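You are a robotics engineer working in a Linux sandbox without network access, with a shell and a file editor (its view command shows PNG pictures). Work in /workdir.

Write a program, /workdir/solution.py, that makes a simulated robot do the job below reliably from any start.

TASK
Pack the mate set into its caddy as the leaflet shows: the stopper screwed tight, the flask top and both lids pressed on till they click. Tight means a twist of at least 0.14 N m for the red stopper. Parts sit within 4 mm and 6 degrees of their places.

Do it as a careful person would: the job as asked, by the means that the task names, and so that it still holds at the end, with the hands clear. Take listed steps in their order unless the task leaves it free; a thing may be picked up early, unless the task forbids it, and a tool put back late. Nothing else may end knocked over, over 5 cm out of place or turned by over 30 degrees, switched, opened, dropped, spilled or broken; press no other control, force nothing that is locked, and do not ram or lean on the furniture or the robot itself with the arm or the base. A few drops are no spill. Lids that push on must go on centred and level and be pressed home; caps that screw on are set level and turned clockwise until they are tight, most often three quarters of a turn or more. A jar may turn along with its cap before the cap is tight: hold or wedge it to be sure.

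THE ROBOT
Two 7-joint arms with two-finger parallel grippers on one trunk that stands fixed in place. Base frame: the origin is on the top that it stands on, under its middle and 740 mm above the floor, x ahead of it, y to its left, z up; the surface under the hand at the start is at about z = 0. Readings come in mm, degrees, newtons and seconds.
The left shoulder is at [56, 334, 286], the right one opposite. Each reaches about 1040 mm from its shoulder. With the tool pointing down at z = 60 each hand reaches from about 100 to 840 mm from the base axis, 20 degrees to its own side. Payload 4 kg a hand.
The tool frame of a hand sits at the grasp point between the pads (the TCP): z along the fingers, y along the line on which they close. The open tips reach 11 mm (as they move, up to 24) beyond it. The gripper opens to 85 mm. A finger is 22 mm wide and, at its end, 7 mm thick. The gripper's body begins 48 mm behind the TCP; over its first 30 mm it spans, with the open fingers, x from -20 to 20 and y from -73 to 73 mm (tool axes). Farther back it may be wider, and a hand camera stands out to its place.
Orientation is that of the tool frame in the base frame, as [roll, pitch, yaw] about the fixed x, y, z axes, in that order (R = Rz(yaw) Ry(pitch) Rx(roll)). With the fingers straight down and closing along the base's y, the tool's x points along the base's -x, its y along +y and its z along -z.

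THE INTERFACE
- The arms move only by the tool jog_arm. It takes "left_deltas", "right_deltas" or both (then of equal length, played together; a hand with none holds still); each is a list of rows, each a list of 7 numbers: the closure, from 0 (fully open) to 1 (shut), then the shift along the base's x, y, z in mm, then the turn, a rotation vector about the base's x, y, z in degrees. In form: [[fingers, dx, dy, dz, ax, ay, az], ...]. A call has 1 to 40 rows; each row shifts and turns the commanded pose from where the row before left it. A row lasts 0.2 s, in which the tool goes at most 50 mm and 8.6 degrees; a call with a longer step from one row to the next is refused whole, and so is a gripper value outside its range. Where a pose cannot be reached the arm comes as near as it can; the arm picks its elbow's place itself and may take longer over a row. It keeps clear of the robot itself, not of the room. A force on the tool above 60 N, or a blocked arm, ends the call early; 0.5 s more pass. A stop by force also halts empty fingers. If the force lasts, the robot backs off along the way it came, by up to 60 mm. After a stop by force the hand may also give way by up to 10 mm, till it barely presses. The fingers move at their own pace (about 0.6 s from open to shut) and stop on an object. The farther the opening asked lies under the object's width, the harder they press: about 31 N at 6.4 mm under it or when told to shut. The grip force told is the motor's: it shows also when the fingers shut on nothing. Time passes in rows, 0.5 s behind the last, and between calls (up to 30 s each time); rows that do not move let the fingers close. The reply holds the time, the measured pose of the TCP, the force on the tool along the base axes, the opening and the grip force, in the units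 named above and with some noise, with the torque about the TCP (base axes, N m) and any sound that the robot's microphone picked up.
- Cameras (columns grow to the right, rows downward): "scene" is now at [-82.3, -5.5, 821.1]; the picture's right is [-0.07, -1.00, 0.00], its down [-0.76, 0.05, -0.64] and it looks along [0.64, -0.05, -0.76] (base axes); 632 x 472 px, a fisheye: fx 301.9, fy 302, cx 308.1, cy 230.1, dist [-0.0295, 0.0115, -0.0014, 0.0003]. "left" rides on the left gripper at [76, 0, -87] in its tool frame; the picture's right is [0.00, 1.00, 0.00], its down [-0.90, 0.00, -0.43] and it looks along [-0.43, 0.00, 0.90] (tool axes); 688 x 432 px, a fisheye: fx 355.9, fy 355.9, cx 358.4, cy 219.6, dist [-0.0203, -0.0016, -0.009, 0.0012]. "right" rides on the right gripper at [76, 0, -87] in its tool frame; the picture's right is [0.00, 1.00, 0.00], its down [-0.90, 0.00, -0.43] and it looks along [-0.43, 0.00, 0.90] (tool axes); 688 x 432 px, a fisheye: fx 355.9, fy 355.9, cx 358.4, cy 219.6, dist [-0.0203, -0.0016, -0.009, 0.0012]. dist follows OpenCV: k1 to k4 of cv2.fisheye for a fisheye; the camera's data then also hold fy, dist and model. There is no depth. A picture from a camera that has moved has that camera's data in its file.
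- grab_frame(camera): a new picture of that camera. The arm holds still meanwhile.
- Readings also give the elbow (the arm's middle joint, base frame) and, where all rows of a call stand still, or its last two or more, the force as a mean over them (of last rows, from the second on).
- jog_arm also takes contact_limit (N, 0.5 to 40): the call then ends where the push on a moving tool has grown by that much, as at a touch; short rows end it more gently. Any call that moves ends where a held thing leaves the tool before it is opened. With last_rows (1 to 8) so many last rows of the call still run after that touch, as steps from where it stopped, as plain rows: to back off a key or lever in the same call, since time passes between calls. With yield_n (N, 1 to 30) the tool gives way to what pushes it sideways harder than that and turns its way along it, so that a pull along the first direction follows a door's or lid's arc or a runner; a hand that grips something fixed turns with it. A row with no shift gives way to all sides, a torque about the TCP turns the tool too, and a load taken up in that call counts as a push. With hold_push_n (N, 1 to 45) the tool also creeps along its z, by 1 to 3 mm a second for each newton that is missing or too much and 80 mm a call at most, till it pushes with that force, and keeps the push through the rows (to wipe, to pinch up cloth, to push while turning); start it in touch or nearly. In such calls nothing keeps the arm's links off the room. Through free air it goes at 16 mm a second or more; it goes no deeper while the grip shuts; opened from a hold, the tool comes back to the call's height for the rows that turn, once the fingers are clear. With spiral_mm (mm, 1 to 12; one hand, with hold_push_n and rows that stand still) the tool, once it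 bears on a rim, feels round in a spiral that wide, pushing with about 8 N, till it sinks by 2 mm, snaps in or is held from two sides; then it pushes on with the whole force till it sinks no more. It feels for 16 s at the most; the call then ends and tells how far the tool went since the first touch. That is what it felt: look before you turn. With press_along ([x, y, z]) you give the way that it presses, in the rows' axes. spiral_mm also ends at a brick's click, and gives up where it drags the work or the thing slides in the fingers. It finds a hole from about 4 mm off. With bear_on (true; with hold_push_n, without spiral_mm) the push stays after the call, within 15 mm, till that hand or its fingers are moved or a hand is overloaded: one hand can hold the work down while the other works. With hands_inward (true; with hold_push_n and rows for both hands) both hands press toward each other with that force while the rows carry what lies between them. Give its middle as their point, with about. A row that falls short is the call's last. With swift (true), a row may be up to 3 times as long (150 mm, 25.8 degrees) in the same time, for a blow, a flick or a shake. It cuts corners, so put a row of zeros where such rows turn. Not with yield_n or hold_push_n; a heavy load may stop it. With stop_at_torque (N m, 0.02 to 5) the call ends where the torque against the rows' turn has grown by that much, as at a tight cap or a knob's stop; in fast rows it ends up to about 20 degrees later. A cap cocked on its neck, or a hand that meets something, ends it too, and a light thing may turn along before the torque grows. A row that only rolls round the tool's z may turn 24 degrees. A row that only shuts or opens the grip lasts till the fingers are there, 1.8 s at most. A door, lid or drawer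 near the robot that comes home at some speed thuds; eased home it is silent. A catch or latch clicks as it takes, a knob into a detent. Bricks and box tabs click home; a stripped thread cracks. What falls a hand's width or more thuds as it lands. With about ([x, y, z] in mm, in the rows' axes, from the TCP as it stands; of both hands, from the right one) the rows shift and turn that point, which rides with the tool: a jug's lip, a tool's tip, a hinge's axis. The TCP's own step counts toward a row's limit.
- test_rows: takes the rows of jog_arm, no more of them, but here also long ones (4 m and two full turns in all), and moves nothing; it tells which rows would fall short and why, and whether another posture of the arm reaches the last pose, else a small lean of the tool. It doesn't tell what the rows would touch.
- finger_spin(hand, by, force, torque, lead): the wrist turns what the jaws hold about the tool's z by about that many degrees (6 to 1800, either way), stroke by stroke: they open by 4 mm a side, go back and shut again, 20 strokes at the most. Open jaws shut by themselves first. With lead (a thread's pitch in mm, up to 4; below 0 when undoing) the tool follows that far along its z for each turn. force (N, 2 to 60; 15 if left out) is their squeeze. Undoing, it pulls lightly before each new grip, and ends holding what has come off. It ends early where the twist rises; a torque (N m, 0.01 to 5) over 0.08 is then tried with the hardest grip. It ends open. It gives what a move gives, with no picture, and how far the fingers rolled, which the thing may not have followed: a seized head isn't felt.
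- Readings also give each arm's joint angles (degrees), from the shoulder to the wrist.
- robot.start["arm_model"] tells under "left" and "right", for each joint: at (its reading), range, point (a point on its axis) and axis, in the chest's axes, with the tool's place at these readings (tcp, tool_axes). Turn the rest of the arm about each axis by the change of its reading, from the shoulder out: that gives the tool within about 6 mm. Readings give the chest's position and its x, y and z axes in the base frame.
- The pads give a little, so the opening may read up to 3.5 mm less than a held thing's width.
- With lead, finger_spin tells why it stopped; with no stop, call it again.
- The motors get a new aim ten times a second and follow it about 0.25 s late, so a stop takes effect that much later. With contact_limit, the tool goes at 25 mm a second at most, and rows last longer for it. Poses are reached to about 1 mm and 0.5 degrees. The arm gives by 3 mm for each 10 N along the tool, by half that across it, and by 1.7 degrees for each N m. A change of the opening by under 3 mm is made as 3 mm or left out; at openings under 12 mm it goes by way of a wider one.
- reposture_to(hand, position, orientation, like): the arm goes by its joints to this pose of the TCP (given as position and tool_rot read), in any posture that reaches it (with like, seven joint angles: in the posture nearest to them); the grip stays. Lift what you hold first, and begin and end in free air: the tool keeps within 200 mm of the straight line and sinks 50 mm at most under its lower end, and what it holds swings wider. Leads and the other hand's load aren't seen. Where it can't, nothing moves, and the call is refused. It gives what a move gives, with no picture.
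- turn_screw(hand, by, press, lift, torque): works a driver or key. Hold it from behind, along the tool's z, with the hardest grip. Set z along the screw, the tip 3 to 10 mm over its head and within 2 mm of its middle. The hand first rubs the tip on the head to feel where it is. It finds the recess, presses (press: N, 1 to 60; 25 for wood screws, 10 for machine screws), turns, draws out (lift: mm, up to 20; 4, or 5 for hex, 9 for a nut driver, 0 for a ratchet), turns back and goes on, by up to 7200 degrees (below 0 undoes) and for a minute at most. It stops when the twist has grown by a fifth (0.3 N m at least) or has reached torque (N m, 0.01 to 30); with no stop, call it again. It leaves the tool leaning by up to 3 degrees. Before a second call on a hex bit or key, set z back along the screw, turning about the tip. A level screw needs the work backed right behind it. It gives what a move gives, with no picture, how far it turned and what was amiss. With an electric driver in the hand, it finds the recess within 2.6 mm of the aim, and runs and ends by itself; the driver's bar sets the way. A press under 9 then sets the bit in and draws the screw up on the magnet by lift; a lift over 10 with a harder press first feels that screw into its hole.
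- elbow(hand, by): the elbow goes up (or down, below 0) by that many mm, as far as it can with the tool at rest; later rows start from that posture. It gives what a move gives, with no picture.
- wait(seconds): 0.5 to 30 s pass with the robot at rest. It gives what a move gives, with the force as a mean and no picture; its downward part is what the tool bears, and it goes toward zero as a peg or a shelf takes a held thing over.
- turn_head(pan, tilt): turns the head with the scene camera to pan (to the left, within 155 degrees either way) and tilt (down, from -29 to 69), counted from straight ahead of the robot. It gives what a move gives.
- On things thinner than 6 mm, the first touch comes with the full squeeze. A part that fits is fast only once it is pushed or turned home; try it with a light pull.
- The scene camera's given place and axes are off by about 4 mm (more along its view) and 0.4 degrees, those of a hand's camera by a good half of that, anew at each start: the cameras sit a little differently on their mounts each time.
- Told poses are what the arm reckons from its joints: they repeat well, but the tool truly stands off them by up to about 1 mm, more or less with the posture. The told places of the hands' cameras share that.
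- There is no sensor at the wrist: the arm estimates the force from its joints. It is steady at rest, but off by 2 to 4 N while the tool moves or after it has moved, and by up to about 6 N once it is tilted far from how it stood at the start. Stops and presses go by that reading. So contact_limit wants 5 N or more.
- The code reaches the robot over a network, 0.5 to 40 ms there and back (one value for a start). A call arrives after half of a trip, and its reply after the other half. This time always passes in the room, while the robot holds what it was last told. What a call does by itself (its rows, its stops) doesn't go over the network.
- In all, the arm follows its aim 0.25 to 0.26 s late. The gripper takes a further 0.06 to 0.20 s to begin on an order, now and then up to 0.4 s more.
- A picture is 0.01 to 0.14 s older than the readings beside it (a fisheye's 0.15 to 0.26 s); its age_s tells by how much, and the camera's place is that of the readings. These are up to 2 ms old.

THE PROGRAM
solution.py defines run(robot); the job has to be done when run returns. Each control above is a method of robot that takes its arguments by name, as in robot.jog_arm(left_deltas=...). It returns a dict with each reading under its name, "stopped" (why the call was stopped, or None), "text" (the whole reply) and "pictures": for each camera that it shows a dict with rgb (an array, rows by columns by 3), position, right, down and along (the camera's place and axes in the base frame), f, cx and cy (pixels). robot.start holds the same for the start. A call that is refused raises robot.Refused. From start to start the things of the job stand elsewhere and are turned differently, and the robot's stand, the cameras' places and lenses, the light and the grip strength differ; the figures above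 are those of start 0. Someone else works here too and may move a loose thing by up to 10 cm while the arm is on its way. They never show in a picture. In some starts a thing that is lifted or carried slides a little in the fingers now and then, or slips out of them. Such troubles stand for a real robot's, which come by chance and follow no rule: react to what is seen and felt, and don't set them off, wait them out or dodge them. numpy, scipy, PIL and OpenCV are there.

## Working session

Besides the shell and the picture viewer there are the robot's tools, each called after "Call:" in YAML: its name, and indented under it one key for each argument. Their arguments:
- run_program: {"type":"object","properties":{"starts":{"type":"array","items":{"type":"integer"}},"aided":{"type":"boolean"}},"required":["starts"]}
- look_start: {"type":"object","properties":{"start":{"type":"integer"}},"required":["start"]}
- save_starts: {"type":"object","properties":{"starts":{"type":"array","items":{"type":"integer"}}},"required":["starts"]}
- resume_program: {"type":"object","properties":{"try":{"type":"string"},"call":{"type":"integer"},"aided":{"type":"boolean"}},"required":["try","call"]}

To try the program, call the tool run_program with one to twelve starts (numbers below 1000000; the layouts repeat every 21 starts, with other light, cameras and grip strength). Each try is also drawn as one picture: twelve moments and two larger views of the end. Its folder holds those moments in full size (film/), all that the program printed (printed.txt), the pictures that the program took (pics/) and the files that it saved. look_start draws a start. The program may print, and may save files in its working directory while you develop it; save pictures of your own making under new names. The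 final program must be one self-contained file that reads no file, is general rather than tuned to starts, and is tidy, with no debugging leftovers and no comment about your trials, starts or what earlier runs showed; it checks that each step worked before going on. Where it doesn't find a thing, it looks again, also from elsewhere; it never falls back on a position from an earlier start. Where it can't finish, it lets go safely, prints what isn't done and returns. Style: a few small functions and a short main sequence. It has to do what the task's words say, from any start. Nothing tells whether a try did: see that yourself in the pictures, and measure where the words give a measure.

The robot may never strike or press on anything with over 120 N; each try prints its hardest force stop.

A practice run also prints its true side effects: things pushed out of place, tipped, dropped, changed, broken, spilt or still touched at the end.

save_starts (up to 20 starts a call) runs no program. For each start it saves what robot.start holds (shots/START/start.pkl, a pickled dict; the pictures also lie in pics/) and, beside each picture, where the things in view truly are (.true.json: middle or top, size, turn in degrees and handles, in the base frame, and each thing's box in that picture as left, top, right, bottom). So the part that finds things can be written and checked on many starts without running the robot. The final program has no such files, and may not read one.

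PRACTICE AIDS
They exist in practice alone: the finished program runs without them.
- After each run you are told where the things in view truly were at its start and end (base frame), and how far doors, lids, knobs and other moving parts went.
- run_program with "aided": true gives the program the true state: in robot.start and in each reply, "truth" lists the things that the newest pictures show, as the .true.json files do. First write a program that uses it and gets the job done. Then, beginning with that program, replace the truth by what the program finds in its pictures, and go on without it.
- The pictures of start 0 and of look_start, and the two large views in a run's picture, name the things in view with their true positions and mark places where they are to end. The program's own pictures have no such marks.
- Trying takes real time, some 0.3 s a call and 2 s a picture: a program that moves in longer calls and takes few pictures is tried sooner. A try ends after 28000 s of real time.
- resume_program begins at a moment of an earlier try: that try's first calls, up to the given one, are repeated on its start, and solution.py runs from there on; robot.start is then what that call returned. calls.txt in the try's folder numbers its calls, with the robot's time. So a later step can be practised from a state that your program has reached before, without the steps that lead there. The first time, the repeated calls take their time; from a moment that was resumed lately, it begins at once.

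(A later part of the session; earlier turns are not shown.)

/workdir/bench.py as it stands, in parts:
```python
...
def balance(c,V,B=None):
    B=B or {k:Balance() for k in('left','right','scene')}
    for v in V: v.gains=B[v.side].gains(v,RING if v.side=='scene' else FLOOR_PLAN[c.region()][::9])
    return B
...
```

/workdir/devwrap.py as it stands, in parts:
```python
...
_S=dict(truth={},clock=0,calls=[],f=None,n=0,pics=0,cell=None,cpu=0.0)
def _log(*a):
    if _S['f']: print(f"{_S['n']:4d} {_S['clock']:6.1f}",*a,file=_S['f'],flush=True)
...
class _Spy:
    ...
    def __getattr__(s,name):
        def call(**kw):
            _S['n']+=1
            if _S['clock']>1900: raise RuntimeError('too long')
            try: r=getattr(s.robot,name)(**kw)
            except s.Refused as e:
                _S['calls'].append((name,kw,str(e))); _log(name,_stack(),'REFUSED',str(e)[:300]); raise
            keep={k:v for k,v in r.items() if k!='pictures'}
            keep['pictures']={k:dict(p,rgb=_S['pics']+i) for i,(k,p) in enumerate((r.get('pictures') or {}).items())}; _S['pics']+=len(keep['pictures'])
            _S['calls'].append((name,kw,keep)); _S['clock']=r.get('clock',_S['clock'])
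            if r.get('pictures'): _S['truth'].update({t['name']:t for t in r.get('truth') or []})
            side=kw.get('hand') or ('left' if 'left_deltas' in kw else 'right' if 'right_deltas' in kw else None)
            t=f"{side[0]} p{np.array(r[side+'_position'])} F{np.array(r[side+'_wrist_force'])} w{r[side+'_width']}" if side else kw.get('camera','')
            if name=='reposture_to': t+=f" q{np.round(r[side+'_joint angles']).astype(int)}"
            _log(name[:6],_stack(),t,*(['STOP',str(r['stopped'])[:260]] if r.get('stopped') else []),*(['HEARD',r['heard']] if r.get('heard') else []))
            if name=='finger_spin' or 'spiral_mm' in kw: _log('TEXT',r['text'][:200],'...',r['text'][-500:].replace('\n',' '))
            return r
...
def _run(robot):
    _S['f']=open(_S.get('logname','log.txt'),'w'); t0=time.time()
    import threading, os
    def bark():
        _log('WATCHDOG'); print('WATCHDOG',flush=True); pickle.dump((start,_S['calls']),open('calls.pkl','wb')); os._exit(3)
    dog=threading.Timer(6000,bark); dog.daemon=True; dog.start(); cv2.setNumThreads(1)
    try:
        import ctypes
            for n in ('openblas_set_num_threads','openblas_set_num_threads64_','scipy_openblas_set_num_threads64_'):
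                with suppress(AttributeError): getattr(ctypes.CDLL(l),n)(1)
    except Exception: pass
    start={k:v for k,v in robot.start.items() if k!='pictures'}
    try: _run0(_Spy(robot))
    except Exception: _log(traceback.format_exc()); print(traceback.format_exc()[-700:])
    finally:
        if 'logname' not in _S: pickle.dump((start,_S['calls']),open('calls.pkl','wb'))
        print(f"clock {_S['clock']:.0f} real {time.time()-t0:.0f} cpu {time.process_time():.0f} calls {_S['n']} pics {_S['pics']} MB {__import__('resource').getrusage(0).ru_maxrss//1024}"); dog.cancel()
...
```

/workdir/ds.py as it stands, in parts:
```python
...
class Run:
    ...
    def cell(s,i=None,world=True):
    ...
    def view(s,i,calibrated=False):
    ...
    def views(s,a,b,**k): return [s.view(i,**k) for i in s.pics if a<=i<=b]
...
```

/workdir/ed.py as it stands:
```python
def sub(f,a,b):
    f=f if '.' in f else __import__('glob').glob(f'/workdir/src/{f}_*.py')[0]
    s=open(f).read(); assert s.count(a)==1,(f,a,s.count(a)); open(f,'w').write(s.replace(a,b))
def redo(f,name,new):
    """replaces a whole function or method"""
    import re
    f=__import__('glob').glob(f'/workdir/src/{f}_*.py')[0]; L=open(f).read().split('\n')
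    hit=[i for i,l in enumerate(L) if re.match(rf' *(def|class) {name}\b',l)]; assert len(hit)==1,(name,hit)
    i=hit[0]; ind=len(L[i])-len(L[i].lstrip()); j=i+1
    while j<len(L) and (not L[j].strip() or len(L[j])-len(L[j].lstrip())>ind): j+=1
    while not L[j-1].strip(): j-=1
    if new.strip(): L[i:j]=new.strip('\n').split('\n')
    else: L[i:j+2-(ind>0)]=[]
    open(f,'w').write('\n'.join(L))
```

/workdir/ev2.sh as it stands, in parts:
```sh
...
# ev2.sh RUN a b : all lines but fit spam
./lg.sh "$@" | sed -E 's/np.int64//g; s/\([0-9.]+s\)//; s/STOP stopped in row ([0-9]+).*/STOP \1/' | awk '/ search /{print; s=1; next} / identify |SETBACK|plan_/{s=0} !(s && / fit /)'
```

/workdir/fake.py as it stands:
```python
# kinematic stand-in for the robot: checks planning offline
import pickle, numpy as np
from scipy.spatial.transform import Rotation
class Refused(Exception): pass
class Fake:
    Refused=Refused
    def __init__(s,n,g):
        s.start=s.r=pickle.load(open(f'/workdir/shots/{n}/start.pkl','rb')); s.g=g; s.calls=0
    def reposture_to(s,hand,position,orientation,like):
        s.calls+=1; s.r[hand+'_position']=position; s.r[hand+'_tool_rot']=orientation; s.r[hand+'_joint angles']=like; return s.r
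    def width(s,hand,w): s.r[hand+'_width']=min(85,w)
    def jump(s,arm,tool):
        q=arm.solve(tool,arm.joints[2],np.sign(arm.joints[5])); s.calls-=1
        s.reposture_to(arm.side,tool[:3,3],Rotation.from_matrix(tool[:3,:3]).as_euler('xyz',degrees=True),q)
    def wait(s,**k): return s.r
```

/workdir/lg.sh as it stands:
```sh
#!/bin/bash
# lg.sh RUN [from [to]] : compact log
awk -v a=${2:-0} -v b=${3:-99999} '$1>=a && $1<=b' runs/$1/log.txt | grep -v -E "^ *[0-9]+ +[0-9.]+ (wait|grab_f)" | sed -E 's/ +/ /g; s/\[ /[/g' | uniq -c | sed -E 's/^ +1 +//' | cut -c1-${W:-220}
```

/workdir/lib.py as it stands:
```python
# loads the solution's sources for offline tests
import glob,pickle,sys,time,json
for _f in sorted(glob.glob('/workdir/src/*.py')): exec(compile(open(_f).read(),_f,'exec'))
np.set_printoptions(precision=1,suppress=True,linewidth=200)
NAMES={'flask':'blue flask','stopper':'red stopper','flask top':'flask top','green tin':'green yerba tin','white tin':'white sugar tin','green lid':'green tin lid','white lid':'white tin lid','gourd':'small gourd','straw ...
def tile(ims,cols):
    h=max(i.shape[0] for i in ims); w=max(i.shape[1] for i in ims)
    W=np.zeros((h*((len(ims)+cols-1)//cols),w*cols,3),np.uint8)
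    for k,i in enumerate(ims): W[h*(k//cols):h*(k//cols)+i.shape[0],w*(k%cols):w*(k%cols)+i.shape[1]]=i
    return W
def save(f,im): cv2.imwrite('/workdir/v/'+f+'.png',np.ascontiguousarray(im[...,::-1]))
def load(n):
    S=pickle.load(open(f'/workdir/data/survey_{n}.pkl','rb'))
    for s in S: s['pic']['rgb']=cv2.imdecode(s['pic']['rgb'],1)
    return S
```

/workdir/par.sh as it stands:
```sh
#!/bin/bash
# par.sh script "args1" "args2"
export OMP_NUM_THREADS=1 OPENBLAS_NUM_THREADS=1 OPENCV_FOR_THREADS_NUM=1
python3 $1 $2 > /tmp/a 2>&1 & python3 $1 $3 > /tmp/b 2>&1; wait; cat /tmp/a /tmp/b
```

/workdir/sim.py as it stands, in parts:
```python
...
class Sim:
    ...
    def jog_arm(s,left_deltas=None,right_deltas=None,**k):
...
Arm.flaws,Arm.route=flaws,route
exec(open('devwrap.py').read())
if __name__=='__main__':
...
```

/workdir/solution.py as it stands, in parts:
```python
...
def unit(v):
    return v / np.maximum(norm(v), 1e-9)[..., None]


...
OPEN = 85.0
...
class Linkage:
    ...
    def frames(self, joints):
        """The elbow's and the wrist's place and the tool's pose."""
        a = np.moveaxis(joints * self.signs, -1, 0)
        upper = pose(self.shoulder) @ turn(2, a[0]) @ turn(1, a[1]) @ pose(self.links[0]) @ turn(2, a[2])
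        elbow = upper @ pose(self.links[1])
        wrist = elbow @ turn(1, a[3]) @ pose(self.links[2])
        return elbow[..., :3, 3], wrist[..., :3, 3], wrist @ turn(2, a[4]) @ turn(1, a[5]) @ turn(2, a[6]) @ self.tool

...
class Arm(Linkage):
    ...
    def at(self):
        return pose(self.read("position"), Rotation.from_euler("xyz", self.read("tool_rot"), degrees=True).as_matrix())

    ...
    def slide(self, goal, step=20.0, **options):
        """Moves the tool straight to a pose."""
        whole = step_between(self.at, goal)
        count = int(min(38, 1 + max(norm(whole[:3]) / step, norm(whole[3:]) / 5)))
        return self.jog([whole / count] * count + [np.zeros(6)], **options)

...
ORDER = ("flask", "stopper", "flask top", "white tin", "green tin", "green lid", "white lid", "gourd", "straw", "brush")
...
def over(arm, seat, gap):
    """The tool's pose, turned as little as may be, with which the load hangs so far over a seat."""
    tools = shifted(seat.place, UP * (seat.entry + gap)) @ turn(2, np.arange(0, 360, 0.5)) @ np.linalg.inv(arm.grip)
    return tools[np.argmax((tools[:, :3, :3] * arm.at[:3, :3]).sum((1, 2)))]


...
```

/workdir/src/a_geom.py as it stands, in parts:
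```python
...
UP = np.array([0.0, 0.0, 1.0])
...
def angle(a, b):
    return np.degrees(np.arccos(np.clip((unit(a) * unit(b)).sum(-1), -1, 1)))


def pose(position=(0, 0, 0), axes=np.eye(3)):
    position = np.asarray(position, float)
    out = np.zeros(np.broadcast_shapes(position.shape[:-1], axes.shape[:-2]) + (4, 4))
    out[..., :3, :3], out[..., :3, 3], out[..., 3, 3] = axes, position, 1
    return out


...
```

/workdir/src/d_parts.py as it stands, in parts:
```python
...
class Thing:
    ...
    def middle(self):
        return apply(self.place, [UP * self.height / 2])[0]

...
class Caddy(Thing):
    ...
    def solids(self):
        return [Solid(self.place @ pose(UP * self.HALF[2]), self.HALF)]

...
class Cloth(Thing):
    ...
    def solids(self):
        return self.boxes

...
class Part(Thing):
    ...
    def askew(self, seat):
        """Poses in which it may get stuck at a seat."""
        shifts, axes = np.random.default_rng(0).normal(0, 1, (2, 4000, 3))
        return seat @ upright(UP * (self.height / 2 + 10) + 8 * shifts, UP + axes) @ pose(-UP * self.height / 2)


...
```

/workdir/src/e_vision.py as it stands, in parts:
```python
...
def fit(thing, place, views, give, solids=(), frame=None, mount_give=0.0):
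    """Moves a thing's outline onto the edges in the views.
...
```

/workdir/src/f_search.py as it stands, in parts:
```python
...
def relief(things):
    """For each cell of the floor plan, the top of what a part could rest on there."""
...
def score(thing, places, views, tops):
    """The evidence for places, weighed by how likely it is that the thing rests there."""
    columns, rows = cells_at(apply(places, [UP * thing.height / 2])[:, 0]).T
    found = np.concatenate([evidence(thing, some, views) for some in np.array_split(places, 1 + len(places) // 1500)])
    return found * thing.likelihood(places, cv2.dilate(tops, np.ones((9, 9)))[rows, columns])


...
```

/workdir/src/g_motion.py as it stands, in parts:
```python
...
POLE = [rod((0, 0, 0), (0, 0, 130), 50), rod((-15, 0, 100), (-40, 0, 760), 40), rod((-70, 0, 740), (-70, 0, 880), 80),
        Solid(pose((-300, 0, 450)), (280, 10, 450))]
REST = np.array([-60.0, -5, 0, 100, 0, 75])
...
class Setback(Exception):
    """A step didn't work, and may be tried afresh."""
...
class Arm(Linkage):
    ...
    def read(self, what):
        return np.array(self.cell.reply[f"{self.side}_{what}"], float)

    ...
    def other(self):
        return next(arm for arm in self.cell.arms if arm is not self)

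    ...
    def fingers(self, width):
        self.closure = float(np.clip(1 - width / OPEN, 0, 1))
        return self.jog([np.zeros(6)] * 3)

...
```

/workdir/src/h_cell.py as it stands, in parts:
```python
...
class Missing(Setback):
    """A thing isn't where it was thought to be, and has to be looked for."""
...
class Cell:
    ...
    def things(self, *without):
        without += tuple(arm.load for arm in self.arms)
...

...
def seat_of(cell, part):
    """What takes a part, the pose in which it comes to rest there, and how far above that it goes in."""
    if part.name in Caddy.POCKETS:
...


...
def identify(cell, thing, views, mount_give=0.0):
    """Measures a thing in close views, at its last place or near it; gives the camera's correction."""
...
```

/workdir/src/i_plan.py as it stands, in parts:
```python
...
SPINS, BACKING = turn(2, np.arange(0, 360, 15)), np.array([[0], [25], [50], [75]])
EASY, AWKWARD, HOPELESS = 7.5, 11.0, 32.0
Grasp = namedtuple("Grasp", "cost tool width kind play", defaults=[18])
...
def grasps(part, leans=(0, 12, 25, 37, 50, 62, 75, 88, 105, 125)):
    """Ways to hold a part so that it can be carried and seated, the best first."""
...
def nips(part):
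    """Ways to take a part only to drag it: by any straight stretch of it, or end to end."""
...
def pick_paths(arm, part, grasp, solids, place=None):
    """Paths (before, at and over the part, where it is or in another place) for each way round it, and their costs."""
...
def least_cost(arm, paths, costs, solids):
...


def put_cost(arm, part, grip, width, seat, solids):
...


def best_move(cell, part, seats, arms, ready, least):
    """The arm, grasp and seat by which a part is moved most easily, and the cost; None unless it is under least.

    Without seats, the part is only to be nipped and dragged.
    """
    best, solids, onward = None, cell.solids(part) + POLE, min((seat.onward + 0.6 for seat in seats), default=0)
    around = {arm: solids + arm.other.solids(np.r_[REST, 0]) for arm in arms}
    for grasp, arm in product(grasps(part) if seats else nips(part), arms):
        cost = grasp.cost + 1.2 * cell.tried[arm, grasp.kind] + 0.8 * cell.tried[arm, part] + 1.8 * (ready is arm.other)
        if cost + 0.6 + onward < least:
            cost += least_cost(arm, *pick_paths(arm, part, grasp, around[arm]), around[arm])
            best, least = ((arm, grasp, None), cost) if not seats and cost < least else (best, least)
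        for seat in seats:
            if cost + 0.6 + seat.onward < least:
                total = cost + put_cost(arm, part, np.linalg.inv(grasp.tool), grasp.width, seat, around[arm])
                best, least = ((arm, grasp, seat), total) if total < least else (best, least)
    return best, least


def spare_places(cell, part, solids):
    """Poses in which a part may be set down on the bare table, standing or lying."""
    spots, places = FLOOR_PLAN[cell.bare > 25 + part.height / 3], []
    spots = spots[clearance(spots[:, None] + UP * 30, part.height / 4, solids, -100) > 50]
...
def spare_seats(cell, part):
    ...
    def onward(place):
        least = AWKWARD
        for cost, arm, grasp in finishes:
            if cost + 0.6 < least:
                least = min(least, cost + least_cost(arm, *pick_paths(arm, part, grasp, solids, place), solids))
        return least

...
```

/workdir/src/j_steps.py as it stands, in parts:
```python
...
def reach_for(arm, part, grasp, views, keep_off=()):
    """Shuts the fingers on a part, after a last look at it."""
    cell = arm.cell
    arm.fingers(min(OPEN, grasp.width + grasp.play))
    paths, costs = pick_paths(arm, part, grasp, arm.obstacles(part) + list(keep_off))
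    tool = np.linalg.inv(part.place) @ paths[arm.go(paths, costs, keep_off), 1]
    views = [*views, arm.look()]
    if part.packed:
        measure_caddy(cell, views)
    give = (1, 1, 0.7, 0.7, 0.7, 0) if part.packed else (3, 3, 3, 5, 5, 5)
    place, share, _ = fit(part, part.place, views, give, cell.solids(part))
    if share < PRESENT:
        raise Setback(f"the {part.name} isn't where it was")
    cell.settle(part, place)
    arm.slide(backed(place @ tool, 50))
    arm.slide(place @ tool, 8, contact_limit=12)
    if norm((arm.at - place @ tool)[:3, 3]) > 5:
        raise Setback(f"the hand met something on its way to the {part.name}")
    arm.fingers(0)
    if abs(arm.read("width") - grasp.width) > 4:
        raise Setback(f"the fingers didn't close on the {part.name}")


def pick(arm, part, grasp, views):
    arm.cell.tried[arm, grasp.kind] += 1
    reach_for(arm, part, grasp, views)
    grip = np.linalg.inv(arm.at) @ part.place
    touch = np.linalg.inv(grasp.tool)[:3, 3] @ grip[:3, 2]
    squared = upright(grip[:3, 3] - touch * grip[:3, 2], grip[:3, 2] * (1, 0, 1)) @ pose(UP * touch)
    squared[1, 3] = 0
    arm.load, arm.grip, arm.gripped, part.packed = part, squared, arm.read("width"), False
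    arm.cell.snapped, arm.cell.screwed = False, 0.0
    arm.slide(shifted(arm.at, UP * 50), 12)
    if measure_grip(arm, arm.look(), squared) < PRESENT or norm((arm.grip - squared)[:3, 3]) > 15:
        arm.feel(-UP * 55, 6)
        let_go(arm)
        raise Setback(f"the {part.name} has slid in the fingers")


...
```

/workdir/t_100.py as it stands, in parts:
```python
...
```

```bash
cd /workdir && cat > t_103c.py <<'EOF'
exec(open('bench.py').read())
CONVINCING=0
M=[]
_m=Measure
for name in sorted(os.listdir('keep'))[int(sys.argv[1])::8]:
    try: R=Run(name); c=R.cell(R.surveyed)
    except Exception as e: continue
    S=R.views(0,R.surveyed); B=balance(c,S); o=[]
    calls=[i for i,x in R.ctx.items() if 'calibrate' in x]
    for cs in (calls[:2],calls[-2:]):
        V=[R.view(i,True) for i in cs]; balance(c,V,B)
        p=c.parts['gourd']; seat=seat_of(c,p).place; p.hunches=p.askew(seat); true=p.place; p.place=seat@pose(UP*10)
        reg=c.region; c.region=lambda a=UP,r=np.inf: reg(a,min(r,40)) if r<1000 else reg(a,r)
        identify(c,p,V); sh=fit(p,p.place,V,(1,1,1,1,1,1),c.solids(p))[1]; sc=score(p,p.place[None],V,relief(c.things(p)))[0]
        o.append(f"T{angle(p.place[:3,2],UP):.0f} z{p.middle[2]:.0f} share {sh:.2f} score {sc:.2f} merit {sh*sc:.2f} |"); p.place=true; c.region=reg
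    print(name,*o,flush=True)
EOF
timeout 500 ./par.sh t_103c.py 0 4
```

```text
020_start0 T64 z67 share 0.31 score 0.41 merit 0.12 | T104 z69 share 0.35 score 0.30 merit 0.11 |
025_start10 T44 z55 share 0.25 score 0.35 merit 0.09 | T58 z44 share 0.27 score 0.29 merit 0.08 |
025_start5 T46 z58 share 0.29 score 0.36 merit 0.10 | T94 z77 share 0.30 score 0.31 merit 0.09 |
026_start23 T105 z51 share 0.33 score 0.38 merit 0.12 | T74 z50 share 0.23 score 0.33 merit 0.07 |
027_start19 T10 z58 share 0.28 score 0.34 merit 0.09 | T98 z49 share 0.42 score 0.36 merit 0.15 |
027_start44 T47 z49 share 0.29 score 0.36 merit 0.11 | T23 z60 share 0.29 score 0.35 merit 0.10 |
030_start67 T62 z47 share 0.56 score 0.33 merit 0.19 | T56 z40 share 0.25 score 0.36 merit 0.09 |
031_start75 T48 z42 share 0.33 score 0.36 merit 0.12 | T85 z53 share 0.25 score 0.31 merit 0.08 |
031_start84 T106 z71 share 0.21 score 0.35 merit 0.07 | T89 z76 share 0.22 score 0.33 merit 0.07 |
033_start105 T89 z60 share 0.35 score 0.33 merit 0.11 | T79 z75 share 0.23 score 0.34 merit 0.08 |
020_start2 T71 z50 share 0.29 score 0.35 merit 0.10 | T15 z63 share 0.30 score 0.37 merit 0.11 |
025_start16 T90 z41 share 0.39 score 0.38 merit 0.15 | T51 z47 share 0.27 score 0.31 merit 0.08 |
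026_start10 T21 z45 share 0.30 score 0.35 merit 0.11 | T16 z54 share 0.19 score 0.35 merit 0.07 |
026_start31 T39 z68 share 0.27 score 0.32 merit 0.09 | T5 z54 share 0.18 score 0.34 merit 0.06 |
027_start31 T5 z57 share 0.28 score 0.30 merit 0.09 | T99 z73 share 0.34 score 0.34 merit 0.12 |
030_start63 T66 z46 share 0.34 score 0.29 merit 0.10 | T84 z70 share 0.28 score 0.32 merit 0.09 |
030_start71 T6 z51 share 0.34 score 0.36 merit 0.12 | T33 z45 share 0.29 score 0.40 merit 0.11 |
031_start79 T96 z61 share 0.28 score 0.34 merit 0.10 | T93 z66 share 0.23 score 0.33 merit 0.07 |
033_start100 T54 z54 share 0.21 score 0.35 merit 0.07 | T25 z56 share 0.25 score 0.34 merit 0.08 |
033_start96 T44 z78 share 0.27 score 0.37 merit 0.10 | T98 z62 share 0.19 score 0.35 merit 0.07 |
```

```bash
cd /workdir && python3 - <<'EOF'
exec(open('ed.py').read())
sub('j',"""    arm.cell.snapped, arm.cell.screwed = False, 0.0
""","""    arm.cell.snapped, arm.cell.screwed, part.hunches = False, 0.0, part.askew(seat_of(arm.cell, part).place)
""")
sub('j',"""    arm.fingers(0)
    if abs(arm.read("width") - grasp.width) > 4:
        raise Setback(f"the fingers didn't close on the {part.name}")
""","""    arm.fingers(0)
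    if arm.read("width") < grasp.width / 2:
        raise Missing(part)
    if abs(arm.read("width") - grasp.width) > 4:
        raise Setback(f"the fingers didn't close properly on the {part.name}")
""")
EOF
cat t_drops.py; OMP_NUM_THREADS=1 timeout 500 python3 t_drops.py; cat mkreplay.py | head -30
```

```text
exec(open('bench.py').read())
for name in sorted(os.listdir('keep')):
    R=Run(name)
    for i,l in R.events(r'SETBACK'):
        m=re.search(r'the (.*) slipped',l)
        if not m: continue
        part=m[1]; j=next((j for j,l in R.events(rf'plan_move {part}') if j>i),None)
        st=[l for l in R.log if re.match(rf' *{i} +[\d.]+ (jog|rep)',l)]
        if not st: st=[l for l in R.log if re.match(rf' *{i-1} +[\d.]+ (jog|rep)',l)]
        side='left' if ' l p' in st[0] else 'right'
        a=R.truth(i)[part]; b=R.truth(j or 9999)[part]; cad=R.truth(i)['caddy']
        print(name[4:],i,part,st[0].split()[3][-30:],'hand',np.round(R.reply(i)[side+'_position']),'was',a['centre'],'now',b['centre'],'t',b['tilt'],'d caddy',round(norm(np.array(b['centre'])-cad['centre'])))
start4 343 green lid insert>carry>go>travel hand [511. 263. 164.] was [562.0, 402.0, 69.0] now [482.0, 209.0, 25.0] t 7 d caddy 229
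start4 377 green lid move>insert>line_up>slide hand [402. -25. 191.] was [482.0, 208.0, 75.0] now [398.0, -24.0, 117.0] t 0 d caddy 102
start10 102 flask pack>move>pick>slide hand [912. -45.  82.] was [922.0, -41.0, 29.0] now [945.0, -41.0, 29.0] t 90 d caddy 412
start14 215 white tin pack>move>pick>slide hand [428. 694. 129.] was [428.0, 698.0, 51.0] now [431.0, 701.0, 51.0] t 0 d caddy 424
start18 336 green lid pack>move>pick>slide hand [875. 351.  97.] was [883.0, 352.0, 20.0] now [921.0, 384.0, 14.0] t 0 d caddy 435
start8 364 gourd pack>move>pick>slide hand [456.  72. 134.] was [456.0, 73.0, 47.0] now [458.0, 73.0, 47.0] t 0 d caddy 209
start10 293 green tin carry>go>travel>hop hand [462. 251. 175.] was [417.0, 259.0, 100.0] now [420.0, 115.0, 26.0] t 90 d caddy 202
start10 411 white lid pack>move>pick>slide hand [398.  74.  87.] was [397.0, 74.0, 14.0] now [391.0, 69.0, 14.0] t 0 d caddy 248
start31 147 stopper carry>go>travel>hop hand [831. 188. 124.] was [869.0, 153.0, 73.0] now [864.0, 189.0, 23.0] t 0 d caddy 258
start36 99 flask pack>move>pick>slide hand [ 224. -321.   85.] was [212.0, -320.0, 29.0] now [213.0, -320.0, 29.0] t 90 d caddy 366
start36 199 stopper carry>go>travel>hop hand [ 339. -143.  193.] was [280.0, -215.0, 67.0] now [217.0, -392.0, 18.0] t 93 d caddy 422
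start40 506 brush pack>move>pick>slide hand [211.  82. 193.] was [209.0, 79.0, 83.0] now [210.0, 80.0, 83.0] t 5 d caddy 347
start31 120 flask carry>go>travel>hop hand [829. -79. 174.] was [832.0, -65.0, 79.0] now [1007.0, -37.0, 29.0] t 90 d caddy 462
start36 131 flask pack>move>pick>slide hand [ 218. -349.   92.] was [234.0, -354.0, 33.0] now [202.0, -437.0, 29.0] t 90 d caddy 468
start44 270 green tin pack>move>pick>slide hand [290. 179. 153.] was [287.0, 183.0, 58.0] now [296.0, 180.0, 58.0] t 0 d caddy 234
start44 339 green lid carry>go>travel>hop hand [331. 256. 194.] was [240.0, 271.0, 72.0] now [-276.0, 1198.0, -726.0] t 180 d caddy 1454
start64 227 white tin pack>move>pick>slide hand [504. 147. 130.] was [503.0, 148.0, 51.0] now [503.0, 146.0, 51.0] t 0 d caddy 337
start65 131 stopper carry>go>travel>hop hand [736. 254. 116.] was [741.0, 252.0, 72.0] now [613.0, 382.0, 18.0] t 93 d caddy 171
start65 285 white tin carry>go>travel>hop hand [ 79. 144. 168.] was [76.0, 186.0, 72.0] now [88.0, 198.0, 22.0] t 90 d caddy 434
start76 320 green lid carry>go>travel>hop hand [812. 287. 125.] was [856.0, 356.0, 72.0] now [829.0, 307.0, 22.0] t 0 d caddy 354
start90 101 flask pack>move>pick>slide hand [ 684. -703.   88.] was [685.0, -704.0, 29.0] now [671.0, -707.0, 29.0] t 90 d caddy 495
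start90 141 flask carry>go>travel>hop hand [ 665. -661.  142.] was [671.0, -708.0, 78.0] now [692.0, -692.0, 29.0] t 90 d caddy 483
start90 359 green tin put>insert>line_up>slide hand [ 638. -185.  249.] was [639.0, -185.0, 84.0] now [656.0, -189.0, 70.0] t 114 d caddy 68
start94 331 green lid carry>go>travel>hop hand [222. 238. 119.] was [139.0, 252.0, 71.0] now [204.0, 239.0, 22.0] t 0 d caddy 405
start94 437 white lid carry>go>travel>hop hand [521.  97. 164.] was [405.0, 81.0, 64.0] now [520.0, 89.0, 14.0] t 0 d caddy 135
start100 273 green tin carry>go>travel>hop hand [576. 164. 234.] was [644.0, 241.0, 100.0] now [644.0, 79.0, 26.0] t 90 d caddy 148
start100 453 green tin pack>move>pick>slide hand [274. 131.  87.] was [273.0, 132.0, 26.0] now [310.0, 135.0, 26.0] t 90 d caddy 194
start100 639 green tin carry>go>travel>hop hand [287.  97. 112.] was [273.0, 131.0, 76.0] now [285.0, 85.0, 26.0] t 90 d caddy 212
start103 433 gourd carry>go>travel>hop hand [566. 287. 236.] was [719.0, 76.0, 93.0] now [552.0, 292.0, 59.0] t 50 d caddy 107
start105 555 brush carry>go>travel>hop hand [641. 198. 311.] was [697.0, 417.0, 133.0] now [831.0, 45.0, -734.0] t 89 d caddy 812
start99 112 flask pack>move>pick>slide hand [ 223. -318.   88.] was [212.0, -320.0, 29.0] now [213.0, -354.0, 29.0] t 90 d caddy 393
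# mkreplay.py RUN first last closure : solution.py that replays calls with another closure in place of 1
import pickle,sys
s,C=pickle.load(open(f'/workdir/runs/{sys.argv[1]}/calls.pkl','rb')); a,b,cl=int(sys.argv[2]),int(sys.argv[3]),float(sys.argv[4]); L=[]
for n,k,r in C[a-1:b]:
    k={x:([[cl if row[0]==1 else row[0],*row[1:]] for row in v] if x.endswith('deltas') else v) for x,v in k.items()}; L.append((n,k))
open('/workdir/solution.py','w').write(f'''
def run(robot):
    for n,k in {L!r}+[('wait',dict(seconds=3)),('grab_frame',dict(camera='scene'))]:
        r=getattr(robot,n)(**k); print(n,r.get('clock'),[r.get(s+'_'+w) for s in('left','right') for w in('width','grasp_force')],r.get('stopped'),r.get('heard'))
''')
```

```bash
cd /workdir && cat > dropwrap.py <<'EOF'


# ======== drop practice (not part of the program): lets parts fall on purpose to exercise the recovery
_D=dict(plan=None,hops=0,miss=Counter())
def _plan(arm):
    if _D['plan'] is None:
        seed=int(abs(arm.cell.robot.start['pictures']['left']['f']*1e4+arm.cell.robot.start['pictures']['right']['cx']*1e3))%2**31
        d=_D['dice']=np.random.default_rng(seed)
        _D['plan']={ORDER[k]:str(d.choice(['seat','way'])) for k in d.choice(10,3,replace=False)}; _log('DROP PLAN',_D['plan']); print('drops',_D['plan'])
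    return _D['plan']
def _drop(arm,shift):
    part=arm.load; how=_D['plan'].pop(part.name); _log('DROPPING',part.name,how,arm.at[:3,3])
    robot=arm.cell.robot; w=float(np.clip(1-(arm.gripped+25)/OPEN,0,1))
    arm.cell.reply=robot.jog_arm(**{arm.side+'_deltas':[[1.0,*map(float,shift),0,0,0]]+[[w,*map(float,shift),0,0,0]]*3+[[w,0,0,0,0,0,0]]*3})
    arm.cell.reply=robot.jog_arm(**{arm.side+'_deltas':[[w,0,0,20,0,0,0]]*2+[[w,0,0,0,0,0,0]]})
    arm.fingers(0)
_hop0,_line0,_carry0,_again0,_pack0=Arm.hop,line_up,carry,find_again,pack
def _hop(arm,joints,tool):
    if arm.load and _plan(arm).get(arm.load.name)=='way' and 'carry' in _stack2():
        _D['hops']+=1
        if _D['hops']>1 or np.allclose(joints,_D['goal']):
            before=arm.at; _hop0(arm,(arm.joints+joints)/2,arm.frames((arm.joints+joints)/2)[2]); _D['hops']=0
            _drop(arm,unit((arm.at-before)[:3,3]*(1,1,0))*8)
    _hop0(arm,joints,tool)
_travel0=Arm.travel
def _travel(arm,goal,tool=None): _D['goal']=goal; return _travel0(arm,goal,tool)
Arm.hop,Arm.travel=_hop,_travel
def _stack2():
    f=sys._getframe(); o=[]
    while f: o.append(f.f_code.co_name); f=f.f_back
    return o
def line_up(arm):
    if _plan(arm).get(arm.load.name)=='seat':
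        arm.slide(over(arm,seat_of(arm.cell,arm.load),_D['dice'].uniform(20,60)),15); _drop(arm,np.r_[_D['dice'].normal(0,2.5,2),0])
    _line0(arm)
def find_again(cell,thing):
    _D['miss'][thing.name]+=1
    if _D['miss'][thing.name]>4: thing.lost=False; thing.place=pose((2000,0,0)); return
    _again0(cell,thing)
def pack(cell,part):
    host=seat_of(cell,part).host
    if _D['miss'][part.name]>4 or _D['miss'][host.name]>4: print('SKIPPED',part.name); _log('SKIPPED',part.name); return
    _pack0(cell,part)
_S['limit']=3200
EOF
python3 - <<'EOF'
exec(open('ed.py').read())
sub('devwrap.py',"if _S['clock']>1900:","if _S['clock']>_S.get('limit',1900):")
sub('devwrap.py',"threading.Timer(6000,bark)","threading.Timer(8000,bark)")
EOF
cat > build.sh <<'EOF'
#!/bin/bash
# build.sh [final|drop]: solution.py from src (with the logging wrapper unless final)
cd /workdir; cat src/*.py > solution.py; [ "$1" = final ] || cat devwrap.py >> solution.py; [ "$1" = drop ] && cat dropwrap.py >> solution.py; python3 -m py_compile solution.py && wc -l solution.py
EOF
./build.sh; awk 'length>120{print FILENAME": "FNR}' src/*.py; tail -22 sim.py; timeout 500 ./par.sh sim.py "6" "10"
```

```text
1912 solution.py
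_rf=reach_for
def reach_for(arm,part,grasp,*a):
    f=arm.fingers
    def g(w):
        if w==0: sim.hold[arm.side]=grasp.width
        return f(w)
    arm.fingers=g
    try: return _rf(arm,part,grasp,*a)
    finally: del arm.fingers
_fl=Arm.flaws; _ro=Arm.route; CH=[]
def flaws(*a): CH[-1]+=1; return _fl(*a)
def route(*a):
    CH.append(0); t=time.process_time(); r=_ro(*a)
    if r is None or CH[-1]>300: _log('ROUTE',r is not None,CH[-1],f'{time.process_time()-t:.1f}s',a[0].joints,a[1])
    return r
Arm.flaws,Arm.route=flaws,route
exec(open('devwrap.py').read())
if __name__=='__main__':
    os.makedirs('runs/sim',exist_ok=True)
    for n in map(int,sys.argv[1:]):
        W.update(pickle.load(open(f'data/world_{n}.pkl','rb'))); sim=Sim(n); os.makedirs(f'runs/sim{n}',exist_ok=True)
        _S.update(logname=f'runs/sim{n}/log.txt',n=0,pics=0,calls=[],clock=0); print('==',n); run(sim); print('short',sim.short,flush=True) if sim.short else 0
== 6
Setback: the right arm finds no way
Setback: the left arm finds no way
Setback: the right arm finds no way
Setback: the left arm finds no way
Setback: the right arm finds no way
Setback: the left arm finds no way
Setback: the right arm finds no way
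Setback: the left arm finds no way
Not done: flask, stopper, flask top, white tin, green tin, green lid, white lid, gourd, straw, brush
clock 250 real 76 cpu 73 calls 124 pics 25 MB 143
== 10
Setback: the left arm finds no way
Setback: the left arm finds no way
Setback: the left arm finds no way
Setback: the left arm finds no way
Setback: the left arm finds no way
Setback: the left arm finds no way
Setback: the left arm finds no way
Setback: the left arm finds no way
Setback: the right arm finds no way
The mate set is packed.
clock 1100 real 111 cpu 107 calls 616 pics 110 MB 134
```

```bash
cd /workdir && W=200 ./lg.sh sim6 | grep -v -E " (fit|search) " | sed -n '45,95p' | sed 's/np.int64//g' | cut -c1-200; echo; grep -E "SETBACK|ROUTE|plan_move" runs/sim10/log.txt | sed 's/np.int64//g' | cut -c1-200 | head -50
```

```text
75 154.8 repost look_at>go>travel>hop r p[566.7 -189.9 151.8] F[-0.4 0.3 0.4] w85.0 q[21 33 0 92 13 49 -5]
76 158.0 repost look_at>go>travel>hop r p[562.5 -204.1 148.8] F[-0.4 0.3 0.4] w85.0 q[14 32 0 95 1 45 -43]
77 161.1 repost look_at>go>travel>hop r p[567.6 -220.9 153.5] F[-0.4 0.3 0.4] w85.0 q[8 30 0 98 -11 42 -82]
78 164.2 repost look_at>go>travel>hop r p[580. -245.1 164. ] F[-0.4 0.3 0.4] w85.0 q[1 29 0 101 -23 38 -120]
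80 165.2 identify caddy [616.3 -208.8 23. ] T0 share 0.90 like 0.70 mount [0. 0. 0.] [0.0, 0.0, 0.0] (0.0s)
80 165.2 plan_move flask right (50, 180) h117 cost 4.8 SPARE [474. -164. 0.] (14.8s)
81 166.3 jog_ar move>inspect>look_round>fingers r p[580. -245.1 164. ] F[-0.4 0.3 0.4] w85.0
82 169.0 repost look_at>go>travel>hop r p[651.8 -660.3 173.4] F[-0.4 0.3 0.4] w85.0 q[-26 43 0 71 9 47 -143]
85 174.6 repost look_at>go>travel>hop r p[674.9 -654.3 170.8] F[-0.4 0.3 0.4] w85.0 q[-22 50 0 57 14 61 -80]
86 179.1 repost look_at>go>travel>hop r p[688.7 -645.1 173.4] F[-0.4 0.3 0.4] w85.0 q[-19 57 0 43 20 75 -16]
88 180.1 identify flask [688.7 -697.2 30.1] T89 share 0.90 like 0.70 (0.0s)
88 180.1 plan_move flask right (25, 180) h125 cost 4.3 SPARE [474. -164. 0.] (4.7s)
89 181.2 jog_ar reach_for>reach_for>g>fingers r p[688.7 -645.1 173.4] F[-0.4 0.3 0.4] w76.0
89 181.2 SETBACK the right arm finds no way
89 181.2 plan_move flask left (37, 180) h105 cost 4.7 SPARE [318. 106. 0.] (5.5s)
90 185.7 repost look_round>park>travel>hop r p[226.4 -615.5 372.9] F[-0.4 0.3 0.4] w76.0 q[-60 -5 0 100 0 75 -16]
91 186.8 jog_ar move>inspect>look_round>fingers l p[226.3 615.6 372.9] F[-0.1 0. 0. ] w85.0
91 186.8 SETBACK the left arm finds no way
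91 186.8 plan_move flask right (0, 0) h140 cost 5.0 SPARE [474. -164. 0.] (5.7s)
92 187.9 jog_ar move>inspect>look_round>fingers r p[226.4 -615.5 372.9] F[-0.4 0.3 0.4] w85.0
93 191.7 repost look_at>go>travel>hop r p[636.5 -697.2 173.4] F[-0.4 0.3 0.4] w85.0 q[-38 46 0 65 -15 54 -15]
96 196.8 repost look_at>go>travel>hop r p[640.6 -678.3 168.5] F[-0.4 0.3 0.4] w85.0 q[-32 45 0 68 -3 51 41]
97 200.9 repost look_at>go>travel>hop r p[651.8 -660.3 173.4] F[-0.4 0.3 0.4] w85.0 q[-26 43 0 70 9 47 97]
99 201.9 identify flask [688.7 -697.2 30.1] T89 share 0.90 like 0.70 (0.0s)
99 201.9 plan_move flask right (0, 0) h120 cost 4.3 SPARE [474. -164. 0.] (4.8s)
100 203.0 jog_ar reach_for>reach_for>g>fingers r p[651.8 -660.3 173.4] F[-0.4 0.3 0.4] w76.0
100 203.0 SETBACK the right arm finds no way
100 203.0 plan_move flask left (12, 180) h139 cost 4.6 SPARE [318. 106. 0.] (5.1s)
101 206.7 repost look_round>park>travel>hop r p[226.1 -615.2 372.8] F[-0.4 0.3 0.4] w76.0 q[-60 -5 0 100 0 75 97]
102 207.8 jog_ar move>inspect>look_round>fingers l p[226.3 615.6 372.9] F[-0.1 0. 0. ] w85.0
102 207.8 SETBACK the left arm finds no way
102 207.8 plan_move flask right (37, 0) h123 cost 4.5 SPARE [474. -164. 0.] (4.8s)
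103 208.9 jog_ar move>inspect>look_round>fingers r p[226.1 -615.2 372.8] F[-0.4 0.3 0.4] w85.0
104 212.6 repost look_at>go>travel>hop r p[651.8 -660.3 173.4] F[-0.4 0.3 0.4] w85.0 q[-26 43 0 70 9 47 97]
107 217.7 repost look_at>go>travel>hop r p[640.6 -678.3 168.5] F[-0.4 0.3 0.4] w85.0 q[-32 45 0 68 -3 51 41]
108 221.8 repost look_at>go>travel>hop r p[636.5 -697.2 173.4] F[-0.4 0.3 0.4] w85.0 q[-38 46 0 65 -15 54 -15]
110 222.8 identify flask [688.7 -697.2 30.1] T89 share 0.90 like 0.70 (0.0s)
110 222.8 plan_move flask right (50, 180) h55 cost 4.3 SPARE [474. -164. 0.] (4.5s)
111 223.9 jog_ar reach_for>reach_for>g>fingers r p[636.5 -697.2 173.4] F[-0.4 0.3 0.4] w76.0
111 223.9 SETBACK the right arm finds no way
111 223.9 plan_move flask left (0, 0) h140 cost 4.3 SPARE [318. 106. 0.] (4.7s)
112 227.7 repost look_round>park>travel>hop r p[226.4 -615.5 372.9] F[-0.4 0.3 0.4] w76.0 q[-60 -5 0 100 0 75 -15]
113 228.8 jog_ar move>inspect>look_round>fingers l p[226.3 615.6 372.9] F[-0.1 0. 0. ] w85.0
113 228.8 SETBACK the left arm finds no way
113 228.8 plan_move flask right (12, 0) h139 cost 4.6 SPARE [474. -164. 0.] (4.9s)
114 229.9 jog_ar move>inspect>look_round>fingers r p[226.4 -615.5 372.9] F[-0.4 0.3 0.4] w85.0
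115 233.7 repost look_at>go>travel>hop r p[636.5 -697.2 173.4] F[-0.4 0.3 0.4] w85.0 q[-38 46 0 65 -15 54 -15]
118 238.8 repost look_at>go>travel>hop r p[640.6 -678.3 168.5] F[-0.4 0.3 0.4] w85.0 q[-32 45 0 68 -3 51 41]
119 242.9 repost look_at>go>travel>hop r p[651.8 -660.3 173.4] F[-0.4 0.3 0.4] w85.0 q[-26 43 0 70 9 47 97]
121 243.9 identify flask [688.7 -697.2 30.1] T89 share 0.90 like 0.70 (0.0s)
121 243.9 plan_move flask right (25, 0) h125 cost 4.3 SPARE [474. -164. 0.] (4.7s)

  79  166.6   plan_move flask right (50, 0) h171 cost 2.1 DRAW (24.2s)
  86  175.9   plan_move flask right (50, 0) h171 cost 2.1 DRAW (14.1s)
  99  198.1   plan_move flask left (0, 0) h126 cost 3.2  (0.2s)
 110  220.4   plan_move flask left (37, 0) h139 cost 6.1  (1.7s)
 111  221.5 SETBACK the left arm finds no way
 111  221.5   plan_move flask left (50, 180) h73 cost 4.2  (0.5s)
 118  229.6   plan_move flask left (25, 0) h126 cost 4.9  (1.1s)
 119  230.7 SETBACK the left arm finds no way
 119  230.7   plan_move flask left (50, 0) h91 cost 3.4  (0.4s)
 126  238.9   plan_move flask left (62, 0) h102 cost 4.4  (0.8s)
 127  240.0 SETBACK the left arm finds no way
 127  240.0   plan_move flask left (50, 180) h78 cost 2.8  (0.5s)
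 134  248.2   plan_move flask left (50, 180) h68 cost 3.7  (0.5s)
 135  249.3 SETBACK the left arm finds no way
 135  249.3   plan_move flask right (50, 180) h95 cost 2.6  (0.7s)
 146  273.5   plan_move flask right (50, 180) h95 cost 2.6  (0.1s)
 175  320.7   plan_move stopper left (37, 180) h42 cost 3.9  (1.5s)
 187  349.2   plan_move stopper left (12, 0) h41 cost 3.1  (0.9s)
 188  350.3 SETBACK the left arm finds no way
 188  350.3   plan_move stopper left (12, 180) h41 cost 3.1  (1.1s)
 196  363.1   plan_move stopper left (12, 180) h41 cost 3.1  (1.0s)
 197  364.2 SETBACK the left arm finds no way
 197  364.2   plan_move stopper left (25, 180) h40 cost 2.8  (1.5s)
 205  377.0   plan_move stopper left (25, 180) h40 cost 2.8  (1.5s)
 254  548.4   plan_move flask top left (12, 180) h55 cost 1.5  (1.1s)
 268  583.0   plan_move flask top left (0, 0) h49 cost 0.9  (0.4s)
 269  584.1 SETBACK the left arm finds no way
 269  584.1   plan_move flask top left (12, 180) h47 cost 1.1  (0.9s)
 279  602.2   plan_move flask top left (12, 0) h47 cost 1.1  (0.6s)
 322  661.8   plan_move white tin left (25, 180) h76 cost 1.6  (1.1s)
 331  676.6   plan_move white tin left (25, 180) h72 cost 1.4  (0.9s)
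 356  707.4   plan_move green tin left (25, 180) h70 cost 1.2  (0.8s)
 364  722.1   plan_move green tin left (25, 180) h71 cost 1.2  (0.8s)
 390  759.1   plan_move green lid left (0, 0) h44 cost 2.9 SPARE [492.  70.   0.] (15.8s)
 399  776.6   plan_move green lid left (0, 0) h44 cost 2.9 SPARE [492.  70.   0.] (3.3s)
 400  777.7 SETBACK the left arm finds no way
 400  777.7   plan_move green lid right (12, 0) h42 cost 2.4 SPARE [492.  70.   0.] (3.0s)
 411  804.8   plan_move green lid right (0, 0) h42 cost 2.1 SPARE [492.  70.   0.] (2.2s)
 412  805.9 SETBACK the right arm finds no way
 412  805.9   plan_move green lid right (37, 180) h40 cost 3.9  (2.9s)
 420  818.7   plan_move green lid right (37, 180) h40 cost 3.9  (2.4s)
 464  881.3   plan_move white lid left (0, 0) h42 cost 2.0  (2.4s)
 475  908.2   plan_move white lid left (0, 0) h42 cost 2.0  (1.5s)
 518  962.5   plan_move gourd left (0, 0) h83 cost 2.5  (0.2s)
 525  971.6   plan_move gourd left (0, 0) h83 cost 2.5  (0.2s)
 548  999.8   plan_move straw left (0, 0) h144 cost 1.0  (0.3s)
 556 1012.7   plan_move straw left (0, 0) h144 cost 1.0  (0.2s)
 580 1042.6   plan_move brush left (12, 0) h135 cost 0.9  (0.5s)
 590 1062.0   plan_move brush left (12, 0) h135 cost 0.9  (0.3s)
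```

```bash
cd /workdir && python3 - <<'EOF'
exec(open('ed.py').read())
redo('i','best_move','''
def best_move(cell, part, seats, arms, ready, least):
    """The arm, grasp and seat by which a part is moved most easily, and the cost; None unless it is under least.

    Without seats, the part is only to be nipped and dragged.
    """
    best, solids = None, cell.solids(part) + POLE
    onward = min((LEAST_EFFORT + seat.onward for seat in seats), default=0)
    around = {arm: solids + arm.other.solids(np.r_[REST, 0]) for arm in arms}
    for grasp, arm in product(grasps(part) if seats else nips(part), arms):
        cost = grasp.cost + 1.2 * cell.tried[arm, grasp.kind] + 0.8 * cell.tried[arm, part] + 1.8 * (ready is arm.other)
        if cost + LEAST_EFFORT + onward >= least:
            continue
        cost += least_cost(arm, *pick_paths(arm, part, grasp, around[arm]), around[arm])
        if not seats and cost < least:
            best, least = (arm, grasp, None), cost
        for seat in seats:
            if cost + LEAST_EFFORT + seat.onward < least:
                total = cost + put_cost(arm, part, np.linalg.inv(grasp.tool), grasp.width, seat, around[arm])
                best, least = ((arm, grasp, seat), total) if total < least else (best, least)
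    return best, least
''')
sub('i',"EASY, AWKWARD, HOPELESS = 7.5, 11.0, 32.0","LEAST_EFFORT, EASY, AWKWARD, HOPELESS = 0.6, 7.5, 11.0, 32.0")
sub('i',"            if cost + 0.6 < least:","            if cost + LEAST_EFFORT < least:")
EOF
./build.sh; timeout 560 ./par.sh sim.py "6 3" "10 18"; for n in 6 3 10 18; do grep -E "SETBACK|ROUTE|plan_move" runs/sim$n/log.txt | sed 's/np.int64//g' | grep -E "SPARE|DRAW|SETB|ROUTE" | cut -c1-200; done
```

```text
1915 solution.py
== 6
The mate set is packed.
clock 990 real 68 cpu 65 calls 564 pics 99 MB 143
== 3
The mate set is packed.
clock 989 real 45 cpu 108 calls 544 pics 93 MB 153
== 10
The mate set is packed.
clock 957 real 80 cpu 77 calls 526 pics 92 MB 134
== 18
The mate set is packed.
clock 917 real 48 cpu 123 calls 515 pics 89 MB 152
  80  165.2   plan_move flask right (105, 180) h82 cost 3.7 SPARE [380.3  51.9  29. ] (14.6s)
  88  180.1   plan_move flask right (105, 180) h82 cost 3.7 SPARE [432.3 205.9  29. ] (4.5s)
 326  639.5   plan_move green lid left (0, 0) h40 cost 1.3 SPARE [402. -44.   0.] (12.1s)
 336  661.5   plan_move green lid left (0, 0) h40 cost 1.3 SPARE [ 522. -128.    0.] (2.1s)
 304  630.4   plan_move green lid left (0, 0) h40 cost 1.3 SPARE [504. -92.   0.] (9.6s)
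 313  651.3   plan_move green lid left (0, 0) h40 cost 1.3 SPARE [504. -92.   0.] (1.8s)
  79  166.6   plan_move flask right (50, 0) h171 cost 2.1 DRAW (24.5s)
  86  175.9   plan_move flask right (50, 0) h171 cost 2.1 DRAW (14.4s)
```

```bash
cd /workdir && for n in 6 3; do grep -E "plan_move|identify (caddy|green lid)" runs/sim$n/log.txt | sed 's/np.int64//g' | cut -c1-130 | grep -E "caddy|lid|flask (l|r)"; echo; done; wc -l solution.py; tail -3 solution.py | cut -c1-100
```

```text
  63  128.5   identify caddy [ 616.3 -208.8   23. ] T0 share 0.90 like 0.70 mount [0. 0. 0.] [0.0, 0.0, 0.0] (0.0s)
  80  165.2   identify caddy [ 616.3 -208.8   23. ] T0 share 0.90 like 0.70 mount [0. 0. 0.] [0.0, 0.0, 0.0] (0.0s)
  80  165.2   plan_move flask right (105, 180) h82 cost 3.7 SPARE [380.3  51.9  29. ] (14.6s)
  88  180.1   plan_move flask right (105, 180) h82 cost 3.7 SPARE [432.3 205.9  29. ] (4.5s)
 111  224.6   plan_move flask right (62, 180) h92 cost 3.2  (2.9s)
 118  234.9   plan_move flask right (62, 180) h92 cost 3.2  (2.6s)
 326  639.5   plan_move green lid left (0, 0) h40 cost 1.3 SPARE [402. -44.   0.] (12.1s)
 336  661.5   identify green lid [645.3 229.   22.2] T13 share 0.90 like 0.70 (0.0s)
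 336  661.5   plan_move green lid left (0, 0) h40 cost 1.3 SPARE [ 522. -128.    0.] (2.1s)
 354  685.3   plan_move green lid right (0, 0) h44 cost 2.9  (2.0s)
 366  712.7   identify green lid [ 522. -128.    4.] T0 share 0.90 like 0.22 (0.0s)
 366  712.7   plan_move green lid right (0, 0) h44 cost 2.9  (1.4s)
 409  768.4   plan_move white lid right (12, 0) h42 cost 2.4  (1.5s)
 418  784.0   plan_move white lid right (0, 0) h42 cost 2.0  (1.2s)

  63  139.9   identify caddy [ 594.8 -206.9   23. ] T0 share 0.90 like 0.70 mount [0. 0. 0.] [0.0, 0.0, 0.0] (0.0s)
  80  177.5   identify caddy [ 594.8 -206.9   23. ] T0 share 0.90 like 0.70 mount [0. 0. 0.] [0.0, 0.0, 0.0] (0.0s)
  80  177.5   plan_move flask right (0, 0) h126 cost 1.9  (0.1s)
  90  197.0   plan_move flask right (0, 0) h126 cost 1.9  (0.1s)
 304  630.4   plan_move green lid left (0, 0) h40 cost 1.3 SPARE [504. -92.   0.] (9.6s)
 313  651.3   identify green lid [632.8 223.3  19.5] T10 share 0.90 like 0.70 (0.0s)
 313  651.3   plan_move green lid left (0, 0) h40 cost 1.3 SPARE [504. -92.   0.] (1.8s)
 331  674.7   plan_move green lid right (0, 0) h44 cost 2.9  (2.1s)
 344  703.6   identify green lid [504. -92.   4.] T0 share 0.90 like 0.22 (0.0s)
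 344  703.6   plan_move green lid right (0, 0) h44 cost 2.9  (1.3s)
 387  759.2   plan_move white lid right (0, 0) h42 cost 2.0  (0.8s)
 398  778.1   plan_move white lid right (0, 0) h42 cost 2.0  (0.7s)

1915 solution.py
        if 'logname' not in _S: pickle.dump((start,_S['calls']),open('calls.pkl','wb'))
        print(f"clock {_S['clock']:.0f} real {time.time()-t0:.0f} cpu {time.process_time():.0f} call
run=_run
```

```bash
cd /workdir && OMP_NUM_THREADS=1 timeout 560 python3 t_100.py 2>&1 | sed 's/np.int64//g; s/np.float64//g' | cut -c1-150
```

```text
0 12.6 [([156.0, 34.0, 0.0], 1, (3.4)), ([270.0, 130.0, 0.0], 1, (3.6)), ([144.0, 166.0, 0.0], 1, (3.6)), ([12.0, 172.0, 0.0], 1, (3.7)), ([648.0, 124
  direct 32.0 spare 13.8 drag 1.8 unease 154 14.5
  -> left ((75), (0)) (array([426., 676.,   0.]), 1, (4.0)) 10.0
  direct 3.5 spare 5.2 drag 1.1 unease 36 2.0
  -> left ((12), (180)) (array([477., 112.,  12.]), 1, 0) 1.8
45 12.6 [([156.0, 34.0, 0.0], 1, (3.4)), ([270.0, 130.0, 0.0], 1, (3.6)), ([144.0, 166.0, 0.0], 1, (3.6)), ([12.0, 172.0, 0.0], 1, (3.7)), ([648.0, 12
  direct 32.0 spare 10.1 drag 1.5 unease 154 14.0
  -> left ((62), (180)) (array([144., 166.,   0.]), 1, (3.6)) 9.8
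  direct 3.3 spare 5.5 drag 1.2 unease 116 3.1
  -> right ((25), (180)) (array([477., 112.,  12.]), 1, 0) 1.7
100 12.8 [([156.0, 34.0, 0.0], 1, (3.4)), ([270.0, 130.0, 0.0], 1, (3.6)), ([144.0, 166.0, 0.0], 1, (3.6)), ([12.0, 172.0, 0.0], 1, (3.7)), ([648.0, 1
  direct 8.1 spare 8.0 drag 1.5 unease 154 9.1
  -> left ((50), (180)) (array([156.,  34.,   0.]), 1, (3.4)) 5.9
  direct 3.1 spare 5.6 drag 1.2 unease 10 4.5
  -> right ((25), (180)) (array([477., 112.,  12.]), 1, 0) 1.8
200 12.3 [([156.0, 34.0, 0.0], 1, (3.4)), ([270.0, 130.0, 0.0], 1, (3.6)), ([144.0, 166.0, 0.0], 1, (3.6)), ([12.0, 172.0, 0.0], 1, (3.7)), ([648.0, 1
  direct 32.0 spare 14.5 drag 1.5 unease 154 14.7
  -> left ((88), (180)) (array([ 223., -278.,   26.]), 0, (9.0)) 9.7
  direct 9.0 spare 9.2 drag 1.7 unease 154 12.3
  -> right ((50), (180)) (array([477., 112.,  12.]), 1, 0) 6.4
290 12.3 [([156.0, 34.0, 0.0], 1, (3.4)), ([270.0, 130.0, 0.0], 1, (3.6)), ([144.0, 166.0, 0.0], 1, (3.6)), ([12.0, 172.0, 0.0], 1, (3.7)), ([648.0, 1
  direct 32.0 spare 16.7 drag 1.4 unease 154 11.6
  -> left ((130), (180)) None 10.8
```

```bash
cd /workdir && rm -rf old/src_034; cp -r src old/src_034 && ./build.sh drop
```

```text
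1959 solution.py
```

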